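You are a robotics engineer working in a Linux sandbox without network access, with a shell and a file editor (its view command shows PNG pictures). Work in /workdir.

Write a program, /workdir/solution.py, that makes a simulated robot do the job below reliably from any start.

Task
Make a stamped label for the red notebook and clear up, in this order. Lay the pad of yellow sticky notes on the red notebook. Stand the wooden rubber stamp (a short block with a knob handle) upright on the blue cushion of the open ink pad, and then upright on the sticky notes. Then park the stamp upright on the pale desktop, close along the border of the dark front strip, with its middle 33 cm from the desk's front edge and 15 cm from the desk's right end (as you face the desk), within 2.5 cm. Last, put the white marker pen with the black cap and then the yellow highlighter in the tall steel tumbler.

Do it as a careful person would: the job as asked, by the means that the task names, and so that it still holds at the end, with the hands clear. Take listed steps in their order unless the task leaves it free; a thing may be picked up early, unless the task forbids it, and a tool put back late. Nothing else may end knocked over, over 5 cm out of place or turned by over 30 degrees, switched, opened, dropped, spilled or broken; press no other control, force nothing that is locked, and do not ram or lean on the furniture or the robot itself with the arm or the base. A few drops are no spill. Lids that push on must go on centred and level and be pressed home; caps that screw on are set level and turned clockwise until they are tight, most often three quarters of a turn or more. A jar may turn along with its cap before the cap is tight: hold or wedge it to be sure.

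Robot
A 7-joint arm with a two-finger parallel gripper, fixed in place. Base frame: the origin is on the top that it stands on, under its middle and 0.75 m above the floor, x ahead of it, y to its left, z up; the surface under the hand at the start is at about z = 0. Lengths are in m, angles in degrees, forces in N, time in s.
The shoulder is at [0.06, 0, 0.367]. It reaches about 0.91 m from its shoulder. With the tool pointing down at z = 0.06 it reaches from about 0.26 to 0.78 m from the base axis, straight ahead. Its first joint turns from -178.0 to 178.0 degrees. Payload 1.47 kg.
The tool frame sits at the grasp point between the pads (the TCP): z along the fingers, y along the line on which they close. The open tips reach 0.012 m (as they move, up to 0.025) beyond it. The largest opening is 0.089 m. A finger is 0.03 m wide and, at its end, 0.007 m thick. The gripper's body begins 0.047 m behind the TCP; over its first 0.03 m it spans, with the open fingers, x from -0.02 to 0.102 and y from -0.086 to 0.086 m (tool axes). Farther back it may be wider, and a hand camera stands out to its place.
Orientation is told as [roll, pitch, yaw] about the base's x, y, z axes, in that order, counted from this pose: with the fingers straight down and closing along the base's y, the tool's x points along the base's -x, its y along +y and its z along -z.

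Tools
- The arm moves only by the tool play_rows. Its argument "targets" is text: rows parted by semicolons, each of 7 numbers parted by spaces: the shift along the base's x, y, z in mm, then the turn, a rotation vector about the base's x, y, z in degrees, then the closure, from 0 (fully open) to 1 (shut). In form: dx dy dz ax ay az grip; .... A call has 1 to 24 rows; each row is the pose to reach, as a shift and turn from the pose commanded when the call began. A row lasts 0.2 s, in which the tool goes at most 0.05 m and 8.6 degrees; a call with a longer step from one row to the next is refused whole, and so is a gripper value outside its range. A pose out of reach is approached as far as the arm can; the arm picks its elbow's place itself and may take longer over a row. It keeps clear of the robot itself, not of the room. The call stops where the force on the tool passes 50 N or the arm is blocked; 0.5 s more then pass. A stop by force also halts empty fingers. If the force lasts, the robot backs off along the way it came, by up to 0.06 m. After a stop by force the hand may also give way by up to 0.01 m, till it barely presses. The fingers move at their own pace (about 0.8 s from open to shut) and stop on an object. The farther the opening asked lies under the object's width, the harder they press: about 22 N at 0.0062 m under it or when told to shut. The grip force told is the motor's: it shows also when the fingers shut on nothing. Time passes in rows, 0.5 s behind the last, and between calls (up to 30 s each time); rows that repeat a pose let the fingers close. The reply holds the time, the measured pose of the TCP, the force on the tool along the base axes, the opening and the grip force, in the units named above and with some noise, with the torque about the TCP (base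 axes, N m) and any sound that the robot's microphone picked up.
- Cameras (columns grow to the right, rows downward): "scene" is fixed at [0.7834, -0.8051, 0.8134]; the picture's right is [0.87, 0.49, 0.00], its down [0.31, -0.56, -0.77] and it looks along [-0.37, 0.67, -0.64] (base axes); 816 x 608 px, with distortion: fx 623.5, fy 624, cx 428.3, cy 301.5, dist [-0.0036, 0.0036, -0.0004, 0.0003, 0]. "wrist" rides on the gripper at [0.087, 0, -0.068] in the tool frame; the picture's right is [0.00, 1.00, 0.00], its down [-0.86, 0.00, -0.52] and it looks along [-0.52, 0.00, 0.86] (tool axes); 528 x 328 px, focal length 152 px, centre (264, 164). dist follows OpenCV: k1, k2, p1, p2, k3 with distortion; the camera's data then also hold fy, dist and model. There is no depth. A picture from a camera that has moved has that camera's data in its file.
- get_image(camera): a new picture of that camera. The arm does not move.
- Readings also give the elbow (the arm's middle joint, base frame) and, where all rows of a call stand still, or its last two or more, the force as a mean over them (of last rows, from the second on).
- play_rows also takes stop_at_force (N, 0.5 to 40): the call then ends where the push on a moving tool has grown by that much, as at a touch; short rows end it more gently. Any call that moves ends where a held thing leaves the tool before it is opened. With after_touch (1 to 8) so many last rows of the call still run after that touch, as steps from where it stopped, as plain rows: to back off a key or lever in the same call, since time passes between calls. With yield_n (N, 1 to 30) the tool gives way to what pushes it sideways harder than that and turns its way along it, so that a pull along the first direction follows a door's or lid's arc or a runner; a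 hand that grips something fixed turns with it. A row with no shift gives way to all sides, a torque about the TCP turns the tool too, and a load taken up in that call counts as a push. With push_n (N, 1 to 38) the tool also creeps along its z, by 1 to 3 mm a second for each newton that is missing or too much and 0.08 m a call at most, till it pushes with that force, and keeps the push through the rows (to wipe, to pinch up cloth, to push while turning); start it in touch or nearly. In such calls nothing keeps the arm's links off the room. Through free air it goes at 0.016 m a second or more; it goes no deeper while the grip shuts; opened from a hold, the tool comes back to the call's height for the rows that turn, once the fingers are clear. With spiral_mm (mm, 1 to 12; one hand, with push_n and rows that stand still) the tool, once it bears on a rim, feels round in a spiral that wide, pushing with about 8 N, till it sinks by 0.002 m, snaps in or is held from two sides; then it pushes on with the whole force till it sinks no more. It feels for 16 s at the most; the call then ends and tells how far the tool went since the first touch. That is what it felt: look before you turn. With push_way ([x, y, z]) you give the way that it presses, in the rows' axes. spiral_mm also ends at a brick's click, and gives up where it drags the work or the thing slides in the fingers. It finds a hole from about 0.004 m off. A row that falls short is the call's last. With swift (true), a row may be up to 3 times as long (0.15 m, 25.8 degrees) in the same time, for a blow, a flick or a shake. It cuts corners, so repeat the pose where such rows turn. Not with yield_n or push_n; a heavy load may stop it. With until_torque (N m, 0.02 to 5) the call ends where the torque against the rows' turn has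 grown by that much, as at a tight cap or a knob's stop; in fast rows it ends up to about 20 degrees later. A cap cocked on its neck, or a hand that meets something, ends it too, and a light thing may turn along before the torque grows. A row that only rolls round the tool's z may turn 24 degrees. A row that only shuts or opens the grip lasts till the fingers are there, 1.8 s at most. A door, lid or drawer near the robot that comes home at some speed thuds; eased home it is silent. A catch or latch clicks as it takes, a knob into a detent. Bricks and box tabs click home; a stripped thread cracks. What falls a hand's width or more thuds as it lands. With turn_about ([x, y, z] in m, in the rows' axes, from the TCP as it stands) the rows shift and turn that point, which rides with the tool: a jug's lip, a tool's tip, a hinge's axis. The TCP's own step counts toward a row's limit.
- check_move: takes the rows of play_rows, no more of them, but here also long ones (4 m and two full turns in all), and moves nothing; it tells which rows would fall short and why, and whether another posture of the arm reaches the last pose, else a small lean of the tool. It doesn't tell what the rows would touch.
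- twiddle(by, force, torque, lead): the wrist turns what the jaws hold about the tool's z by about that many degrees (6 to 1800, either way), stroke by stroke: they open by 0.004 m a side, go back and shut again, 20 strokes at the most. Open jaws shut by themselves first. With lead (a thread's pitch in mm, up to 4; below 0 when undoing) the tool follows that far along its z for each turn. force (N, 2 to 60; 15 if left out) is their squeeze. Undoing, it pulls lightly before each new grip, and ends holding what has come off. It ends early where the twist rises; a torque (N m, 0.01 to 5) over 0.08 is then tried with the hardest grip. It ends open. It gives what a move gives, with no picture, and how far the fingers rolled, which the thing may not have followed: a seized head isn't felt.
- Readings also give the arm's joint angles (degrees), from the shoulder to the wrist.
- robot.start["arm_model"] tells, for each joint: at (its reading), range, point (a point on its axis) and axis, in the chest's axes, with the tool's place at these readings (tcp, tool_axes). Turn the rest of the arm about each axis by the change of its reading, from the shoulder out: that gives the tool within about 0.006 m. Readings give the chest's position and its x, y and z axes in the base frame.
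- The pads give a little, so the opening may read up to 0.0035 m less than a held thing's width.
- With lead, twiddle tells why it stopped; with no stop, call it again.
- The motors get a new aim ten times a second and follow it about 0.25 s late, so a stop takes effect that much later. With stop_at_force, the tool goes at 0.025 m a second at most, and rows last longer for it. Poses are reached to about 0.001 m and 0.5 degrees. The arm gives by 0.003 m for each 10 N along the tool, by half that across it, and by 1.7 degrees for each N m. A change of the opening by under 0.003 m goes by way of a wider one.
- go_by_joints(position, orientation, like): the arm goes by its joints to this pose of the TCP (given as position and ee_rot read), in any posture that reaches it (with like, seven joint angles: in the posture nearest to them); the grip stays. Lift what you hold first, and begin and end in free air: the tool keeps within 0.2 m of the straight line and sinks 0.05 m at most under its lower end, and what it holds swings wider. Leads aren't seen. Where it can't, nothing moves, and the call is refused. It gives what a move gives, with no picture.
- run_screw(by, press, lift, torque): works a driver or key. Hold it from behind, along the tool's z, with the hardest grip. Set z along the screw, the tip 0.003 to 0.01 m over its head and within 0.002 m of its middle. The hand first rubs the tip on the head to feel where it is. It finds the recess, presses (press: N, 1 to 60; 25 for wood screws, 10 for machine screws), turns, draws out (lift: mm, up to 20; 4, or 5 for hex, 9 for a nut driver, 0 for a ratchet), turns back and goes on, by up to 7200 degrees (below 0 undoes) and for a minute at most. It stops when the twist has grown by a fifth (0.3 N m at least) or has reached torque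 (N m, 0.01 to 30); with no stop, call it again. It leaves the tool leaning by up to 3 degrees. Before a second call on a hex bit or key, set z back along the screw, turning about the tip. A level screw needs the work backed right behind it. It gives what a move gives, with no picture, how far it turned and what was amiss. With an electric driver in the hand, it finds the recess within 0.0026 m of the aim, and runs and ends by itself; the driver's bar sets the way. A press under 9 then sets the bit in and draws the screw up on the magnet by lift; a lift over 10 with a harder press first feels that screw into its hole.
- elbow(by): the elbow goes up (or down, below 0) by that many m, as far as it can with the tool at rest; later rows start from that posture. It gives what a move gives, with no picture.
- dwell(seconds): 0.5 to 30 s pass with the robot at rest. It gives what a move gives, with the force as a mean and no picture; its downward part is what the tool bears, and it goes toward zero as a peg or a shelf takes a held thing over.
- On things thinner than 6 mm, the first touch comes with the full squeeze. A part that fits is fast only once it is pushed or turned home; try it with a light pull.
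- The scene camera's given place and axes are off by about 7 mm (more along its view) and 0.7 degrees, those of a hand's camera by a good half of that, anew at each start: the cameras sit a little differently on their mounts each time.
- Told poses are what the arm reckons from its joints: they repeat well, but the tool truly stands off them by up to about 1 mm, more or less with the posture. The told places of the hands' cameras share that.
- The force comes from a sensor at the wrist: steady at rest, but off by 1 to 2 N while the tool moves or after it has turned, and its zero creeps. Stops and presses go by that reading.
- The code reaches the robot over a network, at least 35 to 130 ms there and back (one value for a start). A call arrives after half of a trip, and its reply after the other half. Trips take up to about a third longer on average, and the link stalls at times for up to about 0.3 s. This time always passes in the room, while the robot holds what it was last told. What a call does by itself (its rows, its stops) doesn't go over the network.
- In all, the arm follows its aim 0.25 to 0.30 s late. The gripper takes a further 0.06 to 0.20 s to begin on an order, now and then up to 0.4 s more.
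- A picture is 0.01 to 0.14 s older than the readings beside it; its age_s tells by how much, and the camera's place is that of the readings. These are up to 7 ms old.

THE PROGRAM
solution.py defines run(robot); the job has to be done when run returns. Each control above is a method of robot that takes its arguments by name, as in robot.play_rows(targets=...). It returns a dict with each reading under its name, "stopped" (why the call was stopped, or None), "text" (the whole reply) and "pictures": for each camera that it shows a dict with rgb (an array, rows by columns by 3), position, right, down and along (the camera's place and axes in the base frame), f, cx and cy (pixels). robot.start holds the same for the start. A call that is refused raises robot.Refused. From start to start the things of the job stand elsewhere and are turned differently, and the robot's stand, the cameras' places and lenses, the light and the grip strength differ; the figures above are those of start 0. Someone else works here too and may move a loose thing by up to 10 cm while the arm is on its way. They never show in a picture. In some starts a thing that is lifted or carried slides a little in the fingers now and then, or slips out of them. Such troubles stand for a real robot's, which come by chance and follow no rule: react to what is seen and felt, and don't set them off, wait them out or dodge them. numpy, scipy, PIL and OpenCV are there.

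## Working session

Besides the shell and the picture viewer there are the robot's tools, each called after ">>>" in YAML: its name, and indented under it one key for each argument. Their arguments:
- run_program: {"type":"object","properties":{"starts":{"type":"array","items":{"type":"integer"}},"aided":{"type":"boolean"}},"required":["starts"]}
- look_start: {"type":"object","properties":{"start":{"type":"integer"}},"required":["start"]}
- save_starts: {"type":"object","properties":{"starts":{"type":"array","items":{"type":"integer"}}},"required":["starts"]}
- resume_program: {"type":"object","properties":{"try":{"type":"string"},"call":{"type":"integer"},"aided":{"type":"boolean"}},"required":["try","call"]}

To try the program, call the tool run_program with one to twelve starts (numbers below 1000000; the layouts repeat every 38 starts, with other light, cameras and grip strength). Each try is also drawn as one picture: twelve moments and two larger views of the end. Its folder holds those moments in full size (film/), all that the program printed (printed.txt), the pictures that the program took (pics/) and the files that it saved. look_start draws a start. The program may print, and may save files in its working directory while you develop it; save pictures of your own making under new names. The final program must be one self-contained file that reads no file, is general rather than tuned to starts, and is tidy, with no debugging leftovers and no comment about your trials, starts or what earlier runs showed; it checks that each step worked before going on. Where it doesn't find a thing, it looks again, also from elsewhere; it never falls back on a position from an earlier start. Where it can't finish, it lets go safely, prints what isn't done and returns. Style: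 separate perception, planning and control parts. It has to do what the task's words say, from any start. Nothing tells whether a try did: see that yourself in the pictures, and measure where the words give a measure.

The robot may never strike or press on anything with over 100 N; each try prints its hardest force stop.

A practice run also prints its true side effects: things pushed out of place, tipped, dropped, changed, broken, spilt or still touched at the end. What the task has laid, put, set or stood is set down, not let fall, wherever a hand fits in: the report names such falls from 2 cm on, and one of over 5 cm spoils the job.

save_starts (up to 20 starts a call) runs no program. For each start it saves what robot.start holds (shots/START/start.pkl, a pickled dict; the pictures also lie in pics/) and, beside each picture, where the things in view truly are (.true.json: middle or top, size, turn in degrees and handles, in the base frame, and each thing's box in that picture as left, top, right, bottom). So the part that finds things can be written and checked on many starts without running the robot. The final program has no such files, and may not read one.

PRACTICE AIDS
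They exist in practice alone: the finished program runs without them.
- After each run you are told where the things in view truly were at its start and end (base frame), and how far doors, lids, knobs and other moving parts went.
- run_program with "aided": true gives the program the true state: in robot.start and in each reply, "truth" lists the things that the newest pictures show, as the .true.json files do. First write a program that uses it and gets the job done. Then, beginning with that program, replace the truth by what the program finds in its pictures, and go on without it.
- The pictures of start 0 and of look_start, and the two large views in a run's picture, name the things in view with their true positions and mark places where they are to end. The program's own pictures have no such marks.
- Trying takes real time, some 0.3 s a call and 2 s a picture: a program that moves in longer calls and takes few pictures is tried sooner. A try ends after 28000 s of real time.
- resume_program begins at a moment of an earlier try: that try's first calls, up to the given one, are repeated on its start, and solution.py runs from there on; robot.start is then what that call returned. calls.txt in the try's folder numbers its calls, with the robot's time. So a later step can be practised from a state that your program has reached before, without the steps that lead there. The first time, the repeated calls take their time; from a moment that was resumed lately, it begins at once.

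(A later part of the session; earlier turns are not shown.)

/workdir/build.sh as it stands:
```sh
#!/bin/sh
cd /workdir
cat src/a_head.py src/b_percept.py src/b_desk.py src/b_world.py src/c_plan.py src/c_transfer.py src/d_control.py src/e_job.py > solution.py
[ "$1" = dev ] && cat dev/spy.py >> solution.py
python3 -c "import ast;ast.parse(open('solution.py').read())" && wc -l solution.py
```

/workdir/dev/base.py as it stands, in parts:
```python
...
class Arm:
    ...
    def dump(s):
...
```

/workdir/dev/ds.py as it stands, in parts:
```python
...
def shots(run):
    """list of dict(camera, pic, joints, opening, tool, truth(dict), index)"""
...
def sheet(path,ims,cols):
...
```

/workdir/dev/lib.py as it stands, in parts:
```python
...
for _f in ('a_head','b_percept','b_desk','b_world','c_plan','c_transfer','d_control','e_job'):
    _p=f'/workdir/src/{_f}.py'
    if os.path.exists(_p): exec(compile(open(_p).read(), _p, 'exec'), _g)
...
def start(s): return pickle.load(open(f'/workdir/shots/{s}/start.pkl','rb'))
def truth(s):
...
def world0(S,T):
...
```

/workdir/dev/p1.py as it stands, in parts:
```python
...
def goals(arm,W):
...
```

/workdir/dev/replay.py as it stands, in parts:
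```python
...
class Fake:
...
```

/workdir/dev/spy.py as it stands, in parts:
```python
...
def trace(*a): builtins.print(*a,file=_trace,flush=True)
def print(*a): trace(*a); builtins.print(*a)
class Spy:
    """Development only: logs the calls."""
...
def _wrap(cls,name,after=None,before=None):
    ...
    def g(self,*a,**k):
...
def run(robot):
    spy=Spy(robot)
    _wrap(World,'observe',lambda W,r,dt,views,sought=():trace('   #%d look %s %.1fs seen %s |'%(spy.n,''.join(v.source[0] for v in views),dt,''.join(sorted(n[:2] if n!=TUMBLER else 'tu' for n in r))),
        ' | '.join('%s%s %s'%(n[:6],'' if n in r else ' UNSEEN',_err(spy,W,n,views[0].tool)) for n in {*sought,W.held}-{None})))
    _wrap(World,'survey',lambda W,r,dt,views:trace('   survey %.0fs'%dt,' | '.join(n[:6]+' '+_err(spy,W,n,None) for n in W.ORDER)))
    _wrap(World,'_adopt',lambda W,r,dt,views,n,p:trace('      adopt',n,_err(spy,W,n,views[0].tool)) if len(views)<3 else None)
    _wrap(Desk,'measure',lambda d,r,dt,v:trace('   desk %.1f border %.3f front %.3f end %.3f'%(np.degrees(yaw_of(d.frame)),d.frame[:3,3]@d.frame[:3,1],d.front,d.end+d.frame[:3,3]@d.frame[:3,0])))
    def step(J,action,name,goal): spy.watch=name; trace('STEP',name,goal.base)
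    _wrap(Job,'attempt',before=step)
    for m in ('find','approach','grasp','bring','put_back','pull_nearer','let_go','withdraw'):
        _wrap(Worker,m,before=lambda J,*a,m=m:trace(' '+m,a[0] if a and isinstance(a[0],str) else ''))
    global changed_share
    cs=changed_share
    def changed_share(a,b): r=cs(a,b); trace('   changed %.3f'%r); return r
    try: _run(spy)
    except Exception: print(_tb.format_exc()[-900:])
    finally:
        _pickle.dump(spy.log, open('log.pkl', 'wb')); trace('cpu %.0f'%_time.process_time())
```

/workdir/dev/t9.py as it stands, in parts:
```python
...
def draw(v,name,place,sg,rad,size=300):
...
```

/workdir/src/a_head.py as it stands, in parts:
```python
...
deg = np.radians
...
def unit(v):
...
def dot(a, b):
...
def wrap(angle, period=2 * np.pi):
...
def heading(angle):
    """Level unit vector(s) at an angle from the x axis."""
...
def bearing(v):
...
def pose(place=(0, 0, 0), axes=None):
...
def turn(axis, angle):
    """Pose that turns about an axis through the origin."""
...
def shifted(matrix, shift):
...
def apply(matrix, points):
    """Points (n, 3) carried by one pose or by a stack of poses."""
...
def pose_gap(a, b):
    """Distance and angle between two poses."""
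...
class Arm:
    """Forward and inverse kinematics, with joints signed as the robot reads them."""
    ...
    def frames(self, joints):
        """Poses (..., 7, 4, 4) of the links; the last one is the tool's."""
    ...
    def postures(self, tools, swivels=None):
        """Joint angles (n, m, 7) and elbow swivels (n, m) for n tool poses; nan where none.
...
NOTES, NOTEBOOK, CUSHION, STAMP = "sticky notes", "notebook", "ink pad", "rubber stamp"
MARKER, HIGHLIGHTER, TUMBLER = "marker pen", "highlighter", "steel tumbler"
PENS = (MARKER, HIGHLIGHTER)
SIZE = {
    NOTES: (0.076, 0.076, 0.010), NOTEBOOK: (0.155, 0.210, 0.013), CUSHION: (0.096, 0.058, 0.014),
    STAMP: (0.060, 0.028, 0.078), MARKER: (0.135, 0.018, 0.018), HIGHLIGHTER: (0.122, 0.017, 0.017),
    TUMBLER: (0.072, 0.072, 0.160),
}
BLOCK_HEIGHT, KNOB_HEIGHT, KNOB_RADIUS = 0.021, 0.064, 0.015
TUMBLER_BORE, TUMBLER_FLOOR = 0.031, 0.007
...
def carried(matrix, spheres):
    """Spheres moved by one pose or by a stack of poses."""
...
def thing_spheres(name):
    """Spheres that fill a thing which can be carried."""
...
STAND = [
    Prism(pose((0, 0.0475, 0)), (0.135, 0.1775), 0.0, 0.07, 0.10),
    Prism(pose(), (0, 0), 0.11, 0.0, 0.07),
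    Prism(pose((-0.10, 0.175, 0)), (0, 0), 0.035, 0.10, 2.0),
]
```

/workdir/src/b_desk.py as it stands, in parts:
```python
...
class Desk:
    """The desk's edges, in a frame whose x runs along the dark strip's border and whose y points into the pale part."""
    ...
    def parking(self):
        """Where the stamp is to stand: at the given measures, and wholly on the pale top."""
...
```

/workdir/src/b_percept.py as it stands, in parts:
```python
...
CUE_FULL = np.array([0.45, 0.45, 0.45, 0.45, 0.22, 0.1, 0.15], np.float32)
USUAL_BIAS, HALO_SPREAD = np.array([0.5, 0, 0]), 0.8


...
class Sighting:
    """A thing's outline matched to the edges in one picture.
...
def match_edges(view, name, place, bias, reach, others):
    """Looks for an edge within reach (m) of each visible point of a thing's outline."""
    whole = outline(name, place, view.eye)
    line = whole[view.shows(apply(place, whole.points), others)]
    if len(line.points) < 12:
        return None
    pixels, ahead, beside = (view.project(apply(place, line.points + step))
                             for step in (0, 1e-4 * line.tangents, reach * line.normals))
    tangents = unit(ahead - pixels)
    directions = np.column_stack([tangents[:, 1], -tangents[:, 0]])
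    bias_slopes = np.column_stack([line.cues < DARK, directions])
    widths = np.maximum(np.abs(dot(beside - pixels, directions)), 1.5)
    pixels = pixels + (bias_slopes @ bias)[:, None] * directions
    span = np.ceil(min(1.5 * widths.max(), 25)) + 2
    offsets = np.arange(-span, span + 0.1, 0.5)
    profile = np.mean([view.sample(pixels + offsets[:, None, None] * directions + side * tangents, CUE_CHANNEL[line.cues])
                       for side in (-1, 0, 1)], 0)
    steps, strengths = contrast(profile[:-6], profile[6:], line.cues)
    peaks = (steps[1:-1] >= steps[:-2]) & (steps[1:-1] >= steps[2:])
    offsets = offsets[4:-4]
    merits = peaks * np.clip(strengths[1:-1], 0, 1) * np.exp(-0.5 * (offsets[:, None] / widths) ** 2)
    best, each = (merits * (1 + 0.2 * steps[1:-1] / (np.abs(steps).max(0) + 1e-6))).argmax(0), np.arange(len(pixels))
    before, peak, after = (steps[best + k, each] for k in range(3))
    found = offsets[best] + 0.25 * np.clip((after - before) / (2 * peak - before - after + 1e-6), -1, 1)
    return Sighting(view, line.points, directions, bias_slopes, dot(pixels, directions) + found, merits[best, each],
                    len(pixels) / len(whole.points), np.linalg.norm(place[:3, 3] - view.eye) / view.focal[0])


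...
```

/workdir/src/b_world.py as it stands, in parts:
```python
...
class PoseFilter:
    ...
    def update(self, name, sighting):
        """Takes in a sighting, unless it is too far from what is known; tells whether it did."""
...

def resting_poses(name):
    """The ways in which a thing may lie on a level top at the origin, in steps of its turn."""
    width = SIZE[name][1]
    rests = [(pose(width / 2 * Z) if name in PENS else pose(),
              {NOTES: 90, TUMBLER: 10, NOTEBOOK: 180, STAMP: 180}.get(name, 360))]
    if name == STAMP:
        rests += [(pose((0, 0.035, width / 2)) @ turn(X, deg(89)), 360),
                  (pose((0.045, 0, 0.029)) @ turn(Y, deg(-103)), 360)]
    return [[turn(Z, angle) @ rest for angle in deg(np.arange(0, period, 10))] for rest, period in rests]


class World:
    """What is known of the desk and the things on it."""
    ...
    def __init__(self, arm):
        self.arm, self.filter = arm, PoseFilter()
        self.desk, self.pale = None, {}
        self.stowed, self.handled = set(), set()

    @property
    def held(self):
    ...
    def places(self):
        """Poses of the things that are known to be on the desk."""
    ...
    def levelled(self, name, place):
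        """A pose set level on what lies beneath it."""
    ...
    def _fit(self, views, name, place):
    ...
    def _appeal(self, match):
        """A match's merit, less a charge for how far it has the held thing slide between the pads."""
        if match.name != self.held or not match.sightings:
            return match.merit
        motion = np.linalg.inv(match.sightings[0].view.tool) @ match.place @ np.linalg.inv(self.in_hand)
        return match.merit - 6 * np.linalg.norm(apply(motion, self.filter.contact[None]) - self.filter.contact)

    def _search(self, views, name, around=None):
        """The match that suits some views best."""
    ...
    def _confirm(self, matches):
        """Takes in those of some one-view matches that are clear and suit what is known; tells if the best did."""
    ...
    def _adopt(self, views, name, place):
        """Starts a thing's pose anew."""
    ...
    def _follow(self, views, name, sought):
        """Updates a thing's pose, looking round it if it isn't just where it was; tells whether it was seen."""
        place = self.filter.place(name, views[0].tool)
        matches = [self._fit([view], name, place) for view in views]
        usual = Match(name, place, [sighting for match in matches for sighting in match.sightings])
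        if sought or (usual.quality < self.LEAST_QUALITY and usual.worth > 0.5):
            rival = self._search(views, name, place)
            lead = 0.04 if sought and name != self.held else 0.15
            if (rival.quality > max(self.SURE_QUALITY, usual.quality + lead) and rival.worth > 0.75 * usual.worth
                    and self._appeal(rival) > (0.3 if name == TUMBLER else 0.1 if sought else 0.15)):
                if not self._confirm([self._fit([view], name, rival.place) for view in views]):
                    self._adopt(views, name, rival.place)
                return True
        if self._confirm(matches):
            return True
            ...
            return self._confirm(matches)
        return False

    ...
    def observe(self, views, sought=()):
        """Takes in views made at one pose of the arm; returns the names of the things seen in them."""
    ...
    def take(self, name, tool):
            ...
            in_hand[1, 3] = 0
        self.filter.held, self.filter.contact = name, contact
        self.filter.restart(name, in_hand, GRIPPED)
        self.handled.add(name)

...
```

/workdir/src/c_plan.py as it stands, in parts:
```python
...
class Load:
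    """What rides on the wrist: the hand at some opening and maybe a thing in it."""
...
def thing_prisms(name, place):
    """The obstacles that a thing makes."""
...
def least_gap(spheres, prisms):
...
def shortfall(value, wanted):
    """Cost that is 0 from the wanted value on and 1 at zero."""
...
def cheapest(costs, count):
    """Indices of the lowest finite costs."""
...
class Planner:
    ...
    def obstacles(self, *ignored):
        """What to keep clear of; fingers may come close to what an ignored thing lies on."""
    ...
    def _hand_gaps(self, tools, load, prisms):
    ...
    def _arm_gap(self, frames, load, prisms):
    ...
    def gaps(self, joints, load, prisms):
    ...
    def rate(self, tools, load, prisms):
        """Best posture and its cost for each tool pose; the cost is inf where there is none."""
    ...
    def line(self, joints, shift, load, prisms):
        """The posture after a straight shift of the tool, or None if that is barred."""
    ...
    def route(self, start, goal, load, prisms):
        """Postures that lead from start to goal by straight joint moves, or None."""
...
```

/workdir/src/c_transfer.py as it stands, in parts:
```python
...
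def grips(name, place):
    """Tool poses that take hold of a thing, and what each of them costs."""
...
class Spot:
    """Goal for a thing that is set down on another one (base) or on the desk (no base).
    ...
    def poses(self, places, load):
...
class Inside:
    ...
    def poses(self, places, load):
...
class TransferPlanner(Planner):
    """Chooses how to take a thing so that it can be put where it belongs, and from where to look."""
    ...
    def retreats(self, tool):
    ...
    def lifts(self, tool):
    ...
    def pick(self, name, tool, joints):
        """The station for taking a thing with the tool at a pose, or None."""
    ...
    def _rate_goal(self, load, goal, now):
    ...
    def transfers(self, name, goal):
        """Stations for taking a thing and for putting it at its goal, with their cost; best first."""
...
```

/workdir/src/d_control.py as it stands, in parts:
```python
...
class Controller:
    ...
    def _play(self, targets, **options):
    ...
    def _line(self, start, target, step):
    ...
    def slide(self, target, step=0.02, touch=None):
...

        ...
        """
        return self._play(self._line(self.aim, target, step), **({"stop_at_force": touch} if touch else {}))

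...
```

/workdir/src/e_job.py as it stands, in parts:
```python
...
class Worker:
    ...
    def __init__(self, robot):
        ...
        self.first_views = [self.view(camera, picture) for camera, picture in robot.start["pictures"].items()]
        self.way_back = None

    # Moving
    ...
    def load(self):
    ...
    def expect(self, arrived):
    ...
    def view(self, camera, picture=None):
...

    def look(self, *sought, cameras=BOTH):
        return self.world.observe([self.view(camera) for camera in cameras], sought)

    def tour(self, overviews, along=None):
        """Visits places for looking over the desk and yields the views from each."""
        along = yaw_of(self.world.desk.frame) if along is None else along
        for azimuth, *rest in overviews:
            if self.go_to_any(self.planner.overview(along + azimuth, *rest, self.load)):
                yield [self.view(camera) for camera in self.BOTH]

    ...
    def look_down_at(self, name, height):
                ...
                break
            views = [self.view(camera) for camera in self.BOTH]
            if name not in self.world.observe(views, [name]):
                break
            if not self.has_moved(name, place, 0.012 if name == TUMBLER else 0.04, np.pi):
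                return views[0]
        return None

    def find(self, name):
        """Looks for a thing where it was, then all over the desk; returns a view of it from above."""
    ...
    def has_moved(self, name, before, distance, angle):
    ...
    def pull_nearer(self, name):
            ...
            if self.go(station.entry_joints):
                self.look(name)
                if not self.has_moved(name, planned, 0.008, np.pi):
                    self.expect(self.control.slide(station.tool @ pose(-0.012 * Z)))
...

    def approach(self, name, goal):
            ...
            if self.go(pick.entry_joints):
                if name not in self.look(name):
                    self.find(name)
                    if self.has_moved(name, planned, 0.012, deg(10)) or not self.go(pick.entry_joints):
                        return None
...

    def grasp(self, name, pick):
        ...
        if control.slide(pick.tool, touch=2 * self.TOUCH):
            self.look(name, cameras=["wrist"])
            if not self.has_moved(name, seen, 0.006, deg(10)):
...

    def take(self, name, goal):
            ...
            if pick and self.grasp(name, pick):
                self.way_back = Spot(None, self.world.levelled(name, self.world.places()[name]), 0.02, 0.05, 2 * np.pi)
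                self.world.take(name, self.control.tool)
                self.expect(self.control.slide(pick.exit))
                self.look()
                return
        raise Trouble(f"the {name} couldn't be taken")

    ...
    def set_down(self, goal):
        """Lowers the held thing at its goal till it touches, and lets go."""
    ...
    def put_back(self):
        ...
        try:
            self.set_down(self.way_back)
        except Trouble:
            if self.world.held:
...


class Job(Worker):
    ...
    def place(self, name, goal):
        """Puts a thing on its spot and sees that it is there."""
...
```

View /tmp/show.jpg

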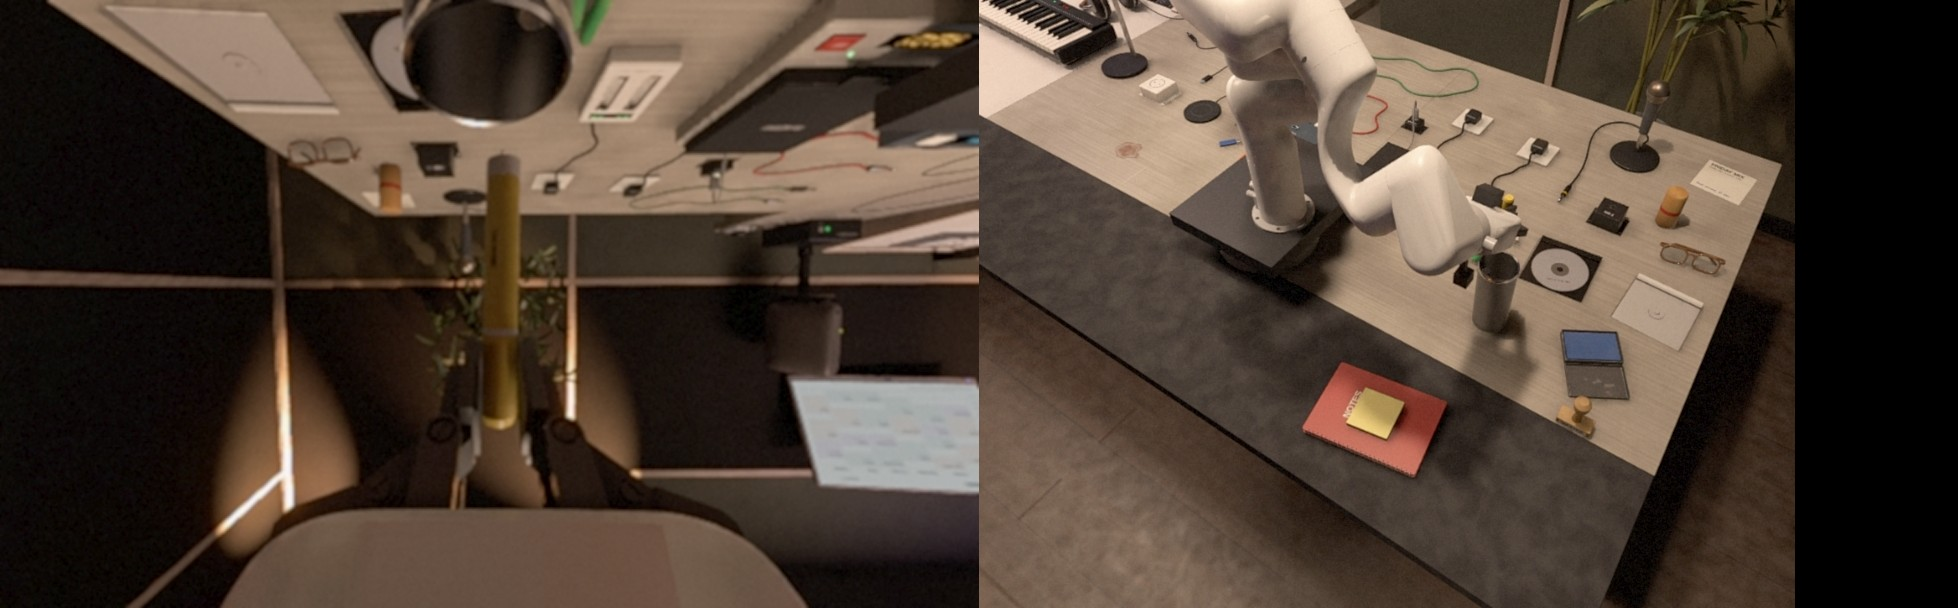

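```bash
cd /workdir; python3 - <<'E'
def sub(path, a, b, n=1):
    s=open(path).read(); assert s.count(a)>=1, (path,a); open(path,'w').write(s.replace(a,b) if n==0 else s.replace(a,b,n))
sub('dev/spy.py',"""    _wrap(World,'survey',""","""    states={}
    def keep(W,views,sought=()):
        if len(views)<3: states[spy.n]=_pickle.dumps(dict(filter=W.filter.__dict__,desk=W.desk.__dict__,pale=W.pale,stowed=W.stowed,handled=W.handled,sought=sought,n=len(views)))
    _wrap(World,'observe',before=keep)
    _wrap(World,'survey',""")
sub('dev/spy.py',"trace('cpu %.0f'%_time.process_time())","_pickle.dump(states,open('states.pkl','wb')); trace('cpu %.0f wall %.0f'%(_time.process_time(),_time.time()-t0))")
sub('dev/spy.py',"    spy=Spy(robot)\n","    spy=Spy(robot); t0=_time.time()\n")
sub('dev/spy.py',"trace('STEP',name,goal.base)","trace('STEP',name,goal.base,'%.0f'%(_time.time()-t0))")
E
cat >> dev/replay.py <<'E'
if __name__=='__main__':
    run_=sys.argv[1]; os.makedirs('/tmp/rp',exist_ok=True); os.chdir('/tmp/rp')
    exec(open('/workdir/dev/spy.py').read()); run(Fake(run_))
    if not os.path.exists(f'/workdir/runs/{run_}/states.pkl'): os.system(f'cp states.pkl /workdir/runs/{run_}/')
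E
cat > dev/st.py <<'E'
from ds import *
from t9 import draw
_c={}
def state(run,n):
    if run not in _c: _c.clear(); _c[run]=shots(run),pickle.load(open(f'/workdir/runs/{run}/states.pkl','rb'))
    (S,sh),st=_c[run]; d=pickle.loads(st[n]); W=World(Arm(S)); W.filter.__dict__.update(d['filter']); W.desk=Desk(None); W.desk.__dict__.update(d['desk'])
    W.pale,W.stowed,W.handled=d['pale'],d['stowed'],d['handled']
    ss=[s for s in sh if n-d['n']<s['index']<=n]
    return W,[W.view(s['camera'],s['pic'],s['joints'],s['tool'],s['opening']) for s in ss],d['sought'],ss[-1]['truth']
def looks(run): return sorted(pickle.load(open(f'/workdir/runs/{run}/states.pkl','rb')))
def md(m): return 'q%.2f w%.2f m%.2f '%(m.quality,m.worth,m.merit)+' '.join('%s:%.2f/%.2f'%(s.view.source[0],s.quality,s.worth) for s in m.sightings)
def explain(run,n,name,rad=.1):
    W,vs,sought,T=state(run,n); place=W.filter.place(name,vs[0].tool); ims=[]
    us=[W._fit([v],name,place) for v in vs]; r=W._search(vs,name,place)
    print('usual',[md(m) for m in us]); print('rival',md(r),'appeal %.2f'%W._appeal(r),'gap %.3f %.2f'%pose_gap(r.place,place), T[name].get('centre'),r.place[:3,3])
    for v,m in zip(vs,us):
        ims.append(draw(v,name,m.place,m.sightings[0] if m.sightings else None,rad,400))
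        sg=[s for s in r.sightings if s.view is v]; ims.append(draw(v,name,r.place,sg[0] if sg else None,rad,400))
    sheet('/tmp/ex.jpg',ims,4); return W,vs
if __name__=='__main__': explain(sys.argv[1],int(sys.argv[2]),[n for n in SIZE if n.startswith(sys.argv[3])][0],*map(float,sys.argv[4:]))
E
cd dev; export OMP_NUM_THREADS=1 OPENBLAS_NUM_THREADS=1; (python3 replay.py 012_start38 | tail -3; python3 st.py 012_start38 175 high; python3 replay.py 012_start18 | tail -3)
```

```text
   MOVED marker pen [0.504 0.058 0.072] -161.0 -> [0.506 0.053 0.072] -136.0
   MOVED marker pen [0.506 0.053 0.072] -136.0 -> [0.51  0.049 0.072] -115.0
   MOVED marker pen [0.508 0.047 0.072] -118.0 -> [0.513 0.048 0.072] -99.0
usual ['q0.55 w0.79 m0.12 w:0.55/0.79', 'q0.00 w0.00 m-0.00 ']
rival q0.81 w1.00 m0.41 w:0.81/1.00 appeal 0.29 gap 0.039 1.55 [0.511, 0.063, 0.257] [0.512 0.022 0.263]
Trouble: a move ended early (short of its aim).
```

View /tmp/ex.jpg

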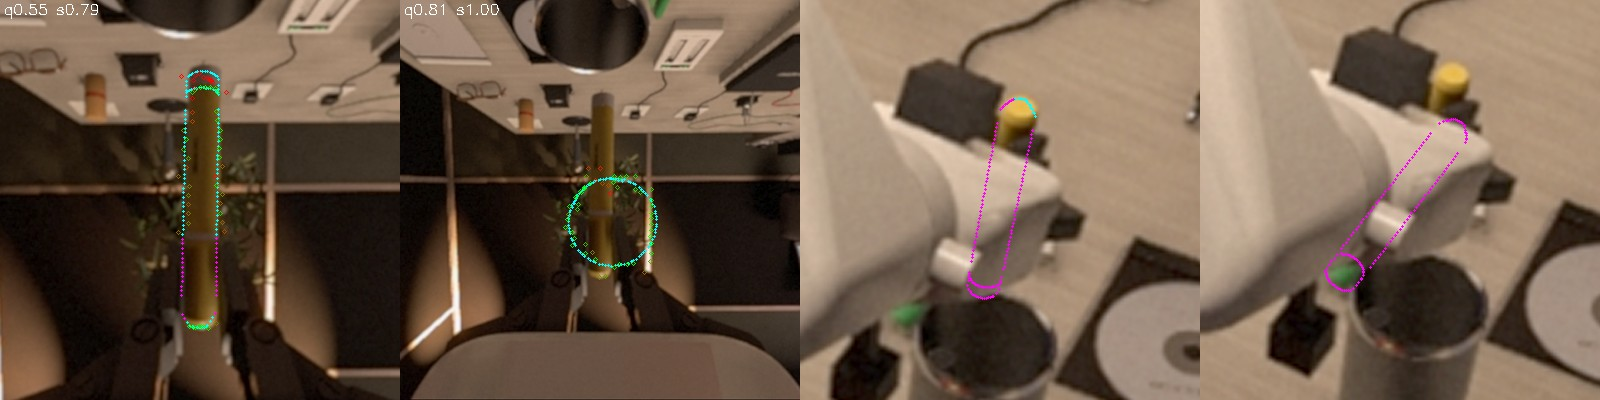

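```bash
cd /workdir; cat > dev/sub.py <<'E'
def sub(path, a, b, n=1):
    path='/workdir/src/'+path+'.py' if '/' not in path else path
    s=open(path).read(); assert s.count(a)>=1, (path,a); open(path,'w').write(s.replace(a,b) if n==0 else s.replace(a,b,n))
E
cd dev; python3 - <<'E'
from sub import sub
sub('b_percept','widths = np.maximum(np.abs(dot(beside - pixels, directions)), 1.5)','widths = np.clip(np.abs(dot(beside - pixels, directions)), 1.5, reach / FINEST_PIXEL)')
sub('b_percept','span = np.ceil(min(1.5 * widths.max(), 25)) + 2','span = np.ceil(1.5 * widths.max()) + 2')
sub('b_percept','USUAL_BIAS, HALO_SPREAD = np.array([0.5, 0, 0]), 0.8','USUAL_BIAS, HALO_SPREAD = np.array([0.5, 0, 0]), 0.8\nFINEST_PIXEL = 0.0005')
sub('b_percept','''    return Sighting(view, line.points, directions, bias_slopes, dot(pixels, directions) + found, merits[best, each],
                    len(pixels) / len(whole.points), np.linalg.norm(place[:3, 3] - view.eye) / view.focal[0])''','''    sight, share = place[:3, 3] - view.eye, len(pixels) / len(whole.points)
    if name in PENS:
        share *= min(1.0, 2 * np.linalg.norm(np.cross(unit(sight), place[:3, 0])))
    return Sighting(view, line.points, directions, bias_slopes, dot(pixels, directions) + found, merits[best, each],
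                    share, np.linalg.norm(sight) / view.focal[0])''')
sub('b_world','''        """A match's merit, less a charge for how far it has the held thing slide between the pads."""
        if match.name != self.held or not match.sightings:
            return match.merit
        motion = np.linalg.inv(match.sightings[0].view.tool) @ match.place @ np.linalg.inv(self.in_hand)
        return match.merit - 6 * np.linalg.norm(apply(motion, self.filter.contact[None]) - self.filter.contact)
''','''        """A match's merit, less a charge for how far it has the held thing slide between the pads or swing upwards."""
        if match.name != self.held or not match.sightings:
            return match.merit
        in_hand, contact = np.linalg.inv(match.sightings[0].view.tool) @ match.place, self.filter.contact
        slide = np.linalg.norm(apply(in_hand @ np.linalg.inv(self.in_hand), contact[None]) - contact)
        rise = (self.taking_tool @ in_hand - self.taken_from)[2, 3]
        return match.merit - 6 * slide - 10 * max(rise - 0.005, 0)
''')
sub('b_world','''        self.filter.held, self.filter.contact = name, contact
''','''        self.filter.held, self.filter.contact = name, contact
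        self.taking_tool, self.taken_from = tool, tool @ in_hand
''')
sub('b_world','''        self.stowed, self.handled = set(), set()
''','''        self.stowed, self.handled = set(), set()
        self.taking_tool = self.taken_from = None
''')
sub('b_world','''    rests = [(pose(width / 2 * Z) if name in PENS else pose(),
              {NOTES: 90, TUMBLER: 10, NOTEBOOK: 180, STAMP: 180}.get(name, 360))]''','''    rests = [(pose(width / 2 * Z) if name in PENS else pose(), SYMMETRY.get(name, 360))]''')
sub('b_world','''def resting_poses(name):''','''def nearest_twin(name, place, other):
    """Of the poses in which a symmetric thing looks as at a place, the one most like another."""
    twins = [place @ turn(Z, angle) for angle in deg(np.arange(0, 360, SYMMETRY.get(name, 360)))]
    return min(twins, key=lambda twin: np.linalg.norm(twin - other))


def resting_poses(name):''')
sub('b_world','''                if not self._confirm([self._fit([view], name, rival.place) for view in views]):
                    self._adopt(views, name, rival.place)''','''                place = nearest_twin(name, rival.place, place)
                if not self._confirm([self._fit([view], name, place) for view in views]):
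                    self._adopt(views, name, place)''')
sub('a_head','BLOCK_HEIGHT, KNOB','SYMMETRY = {NOTES: 90, NOTEBOOK: 180, STAMP: 180, TUMBLER: 10}\nBLOCK_HEIGHT, KNOB')
sub('d_control','''        return self._play(self._line(self.aim, target, step), **({"stop_at_force": touch} if touch else {}))''','''        options = {"stop_at_force": touch} if touch else {}
        for _ in range(2):
            arrived = self._play(self._line(self.aim, target, step), **options)
            if arrived or self.readings["stopped"]:
                break
        return arrived''')
sub('e_job','''                self.way_back = Spot(None, self.world.levelled(name, self.world.places()[name]), 0.02, 0.05, 2 * np.pi)
''','')
sub('e_job','''        self.way_back = None
''','')
sub('e_job','''        try:
            self.set_down(self.way_back)''','''        try:
            self.set_down(Spot(None, self.world.levelled(self.world.held, self.world.taken_from), 0.02, 0.05))''')
sub('e_job','''    def look(self, *sought, cameras=BOTH):
        return self.world.observe([self.view(camera) for camera in cameras], sought)
''','''    def look(self, *sought, cameras=BOTH):
        """Takes pictures and updates what is known; returns the names of the things seen."""
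        return self.world.observe([self.view(camera) for camera in cameras], sought)

    def glance(self, name):
        """Looks for a thing with the wrist camera; returns the view if the thing is seen in it."""
        view = self.view("wrist")
        return view if name in self.world.observe([view], [name]) else None
''')
sub('e_job','''            views = [self.view(camera) for camera in self.BOTH]
            if name not in self.world.observe(views, [name]):
                break
            if not self.has_moved(name, place, 0.012 if name == TUMBLER else 0.04, np.pi):
                return views[0]
''','''            view = self.glance(name)
            if not view:
                self.look(name, cameras=["scene"])
            if not self.has_moved(name, place, 0.012 if name == TUMBLER else 0.04, np.pi):
                return view
''')
sub('e_job','''                self.look(name)
                if not self.has_moved(name, planned, 0.008, np.pi):''','''                self.glance(name)
                if not self.has_moved(name, planned, 0.008, np.pi):''')
sub('e_job','''                if name not in self.look(name):
                    self.find(name)
                    if self.has''','''                if not self.glance(name):
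                    self.find(name)
                    if self.has''')
sub('e_job','self.look(name, cameras=["wrist"])','self.glance(name)')
sub('e_job','''                self.expect(self.control.slide(pick.exit))
                self.look()
''','''                self.expect(self.control.slide(pick.exit))
                self.glance(name)
''')
sub('e_job','''        if name not in self.look(name):
            self.find(name)
        if not goal''','''        if not self.glance(name):
            self.find(name)
        if not goal''')
sub('/workdir/dev/spy.py','sought=sought,n=len(views)','sought=sought,n=len(views),tt=W.taking_tool,tf=W.taken_from')
sub('/workdir/dev/st.py',"    ss=[s","    W.taking_tool,W.taken_from=d.get('tt'),d.get('tf')\n    if W.held and W.taking_tool is None: W.taking_tool=[s for s in sh if s['grip']<10 and s['index']<n][-1]['tool']; W.taken_from=W.taking_tool@W.in_hand\n    ss=[s")
E
python3 st.py 012_start38 175 high
cat > u6.py <<'E'
from p1 import *
s=14; S=start(s); T=truth(s); arm,W=world0(S,T); print(W.desk.parking()[:2,3],{n:p[:2,3] for n,p in W.places().items()})
s=22; S=start(s); T=truth(s); arm,W=world0(S,T); P=TransferPlanner(arm,W); W.filter.poses[STAMP]=W.desk.parking()
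tools,costs=grips(MARKER,W.places()[MARKER]); load=Load(.036); pr=P.obstacles(MARKER)
h=P._hand_gaps(tools,load,pr); ok=(h>=P.LEAST_GAPS[:3]).all(1); print(len(tools),ok.sum(), np.degrees(arm.limits).tolist())
q,sw=arm.postures(tools[ok])
for t,qq,ss,hh in zip(tools[ok],q,sw,h[ok]):
    v=~np.isnan(qq[:,0]); g=P._arm_gap(arm.frames(qq[v]),load,pr) if v.any() else np.array([-1]); k=g.argmax()
    print(t[:3,3],t[:3,2],'flip' if t[2,0]<0 else '',hh[1].round(3),v.sum(),g.max().round(3),np.degrees(ss[v][k]).round() if v.any() else '',np.degrees(qq[v][k]).round() if v.any() else '')
E
python3 u6.py
```

```text
usual ['q0.55 w0.79 m0.12 w:0.55/0.79', 'q0.00 w0.00 m-0.00 ']
rival q0.58 w0.79 m0.15 w:0.58/0.79 appeal 0.14 gap 0.003 0.11 [0.511, 0.063, 0.257] [0.511 0.064 0.257]
[ 0.75 -0.06] {'sticky notes': array([ 0.772, -0.213]), 'notebook': array([ 0.486, -0.261]), 'rubber stamp': array([ 0.843, -0.119]), 'ink pad': array([ 0.621, -0.045]), 'marker pen': array([0.222, 0.099]), 'steel tumbler': array([0.637, 0.127]), 'highlighter': array([ 0.25 , -0.361])}
252 3 [[-175.0, 175.0], [-116.00000000000001, 118.00000000000001], [-175.0, 175.0], [-3.0000000000000004, 181.0], [-175.0, 175.0], [-95.0, 178.0], [-175.0, 175.0]]
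[ 0.165 -0.044  0.034] [-0.468 -0.251 -0.847]  0.005 131 0.041 -12.0 [ 42.  21. -32. 173.   1.  20. 136.]
[ 0.161 -0.047  0.034] [-0.468 -0.251 -0.847]  0.002 130 0.038 -22.0 [  30.   45.  -27.  144. -165.  -26.  -62.]
[ 0.073 -0.131  0.03 ] [ 0.666  0.599 -0.444]  0.004 108 0.055 -25.0 [-78.  49. -30. 140.  45.  75. 146.]
```

```bash
cd /workdir/dev; python3 - <<'E'
from sub import sub
sub('c_transfer','''        frame, turns = self.frame(places), deg(np.arange(0, 360, 10))
        nearer = -self.slack * unit(frame[:3, 3] * (1, 1, 0))
        poses = np.array([frame @ turn(Z, angle) for angle in turns])
        costs = self.alignment * np.minimum((wrap(turns, self.period) / deg(20)) ** 2, 3)
        return np.vstack([poses, shifted(poses, nearer)]), np.append(costs, costs + 1)
''','''        """For each turn, the two poses that are least off the aim and least close to other things."""
        frame, turns, swings = self.frame(places), deg(np.arange(0, 360, 10)), deg(np.arange(-180, 180, 45))
        shifts = np.vstack([np.zeros(3), self.slack * heading(bearing(-frame[:3, 3]) + swings)])
        poses = np.array([frame @ turn(Z, angle) for angle in turns])
        poses = np.array([shifted(poses, shift) for shift in shifts])
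        others = [prism for name, place in places.items() if name not in (load.name, self.base)
                  for prism in thing_prisms(name, place)]
        costs = (np.append(0, 1 + 0.1 * np.abs(swings))[:, None]
                 + self.alignment * np.minimum((wrap(turns, self.period) / deg(20)) ** 2, 3)
                 + 4 * shortfall(least_gap(carried(poses, thing_spheres(load.name)), STAND + others), 0.006))
        best = np.argsort(costs, 0)[:2], np.arange(len(turns))
        return poses[best].reshape(-1, 4, 4), costs[best].ravel()
''')
E
cat > u6.py <<'E'
from p1 import *
s=22; S=start(s); T=truth(s); arm,W=world0(S,T); P=TransferPlanner(arm,W); W.filter.poses[STAMP]=W.desk.parking()
tools,costs=grips(MARKER,W.places()[MARKER]); load=Load(.036); pr=P.obstacles(MARKER); q,c=P.rate(tools,load,pr); g=goals(arm,W)[4][1]
for k in cheapest(c,9):
    held=Load(.018,MARKER,np.linalg.inv(tools[k])@W.places()[MARKER])
    print(tools[k][:3,3],c[k],np.degrees(q[k]).round(),[P.line(q[k],s,load,pr) is not None for s in P.retreats(tools[k])],[P.line(q[k],s,held,pr) is not None for s in P.lifts(tools[k])],P._rate_goal(held,g,q[k])[2].min())
for a,b,c in itertools.islice(P.transfers(MARKER,g),4):
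    held=Load(.018,MARKER,np.linalg.inv(a.tool)@W.places()[MARKER])
    print(c,bool(P.route(deg(S['joint angles']),a.entry_joints,load,P.obstacles())),bool(P.route(a.exit_joints,b.entry_joints,held,pr)),(a.exit-a.tool)[:3,3],P.gaps(a.entry_joints,load,P.obstacles()),P.gaps(a.exit_joints,held,pr))
E
python3 u6.py; python3 p1.py 14 2>/dev/null
```

```text
[ 0.073 -0.131  0.03 ] 1.5101491131146583 [-73.  52. -34. 140.  49.  79. 143.] [False, False, False, False] [False, False, True, True, False, True] 2.5097264437376388
[ 0.165 -0.044  0.034] 2.215606242592985 [ 77.  36. -47. 169.  54.  32. 100.] [True, True, False, True] [False, True, False, False, True, True] 2.8765385588585293
[ 0.161 -0.047  0.034] 2.8968603118343186 [ 76.  36. -46. 169.  55.  32.  99.] [True, False, False, True] [False, True, False, False, True, True] 2.803457607971585
9.227558626894298 True False [0.    0.    0.025] [0.062 0.028 1.    0.043] [0.025 0.007 0.027 0.038]
14 t34 >t34  0.7 12|t30 >t30  0.5 11|t 0 >t 0  0.5 11|t15 >t15  9.1 11|t30 >t58f 3.0 23d71|t15 >t75f 3.5 22d78 7s
```

>>> look_start:
  start: 14

```text
time_s: 0.0
position: [0.3853, 0.0713, 0.3762]
ee_rot: [0.0, 0.0, 0.0]
force: [0.0, 0.0, 0.0]
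wrist_torque: [0.0, 0.0, 0.0]
finger_gap: 0.0888
grasp_force: 0.1
joint angles: [68.6, -41.9, -42.7, 134.0, -27.4, 80.6, -141.0]
elbow: [0.032, -0.169, 0.6109]
chest position: [0.0, 0.0, 0.367]
chest axes: [[1.0, 0.0, 0.0], [0.0, 1.0, 0.0], [0.0, 0.0, 1.0]]
pictures: runs/013_start14/pics/000_scene.png, runs/013_start14/pics/000_wrist.png
```

View /workdir/runs/013_start14/pics/000_scene.png

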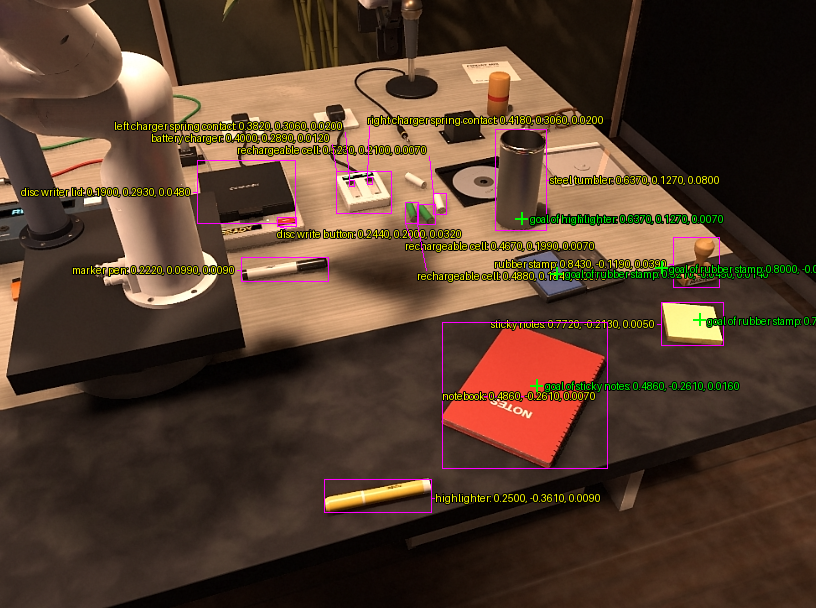

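```bash
cd /workdir/dev; python3 - <<'E'
from sub import sub
sub('c_plan','''        """The first of some shifts that is free, with the posture after it; or None."""
        for shift in shifts:
            end = self.line(joints, shift, load, prisms)
            if end is not None:
                return shift, end
        return None
''','''        """The first of some shifts that leads into the open, else the most open one, with its end posture; or None."""
        best, most_room = None, -np.inf
        for shift in shifts:
            end = self.line(joints, shift, load, prisms)
            room = -np.inf if end is None else self.gaps(end, load, prisms)[1:].min()
            if room > self.TRAVEL_GAPS[1:].min():
                return shift, end
            if room > most_room + 0.003:
                best, most_room = (shift, end), room
        return best
''')
E
export OMP_NUM_THREADS=1 OPENBLAS_NUM_THREADS=1; python3 p1.py 22 35 37 6 2>/dev/null; cd ..; ./build.sh dev
```

```text
22 t34 >t34  1.0 12|t 0 >t 0  0.3 11|t 0 >t 0  0.7 11|t15 >t15  0.6 11|--NONE-- |t30 >t61f 3.5 22d81 6s
35 t34 >t34  0.9 11|t 0 >t 0  0.4 21|t 0 >t 0  0.7 11|t 0 >tnan  0.5 11|t15f>t71  5.1 22!5d68|t30 >t60f 3.8 22d81 15s
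37 t42 >t42  1.2 12|t 0 >t 0  0.2 23|t 0 >t 0  0.7 12|t15 >t15  0.6 11|tnan >t87f 3.2 22d62|t46 >t45f 6.6 12d75 5s
 6 t42 >t42  1.0 12|t15 >t15  0.5 21|t 0 >t 0  0.5 11|t 0 >tnan  1.2 11|t30 >t56f 4.5 23d92|t30 >t60f 3.8 12d81 6s
2066 solution.py
```

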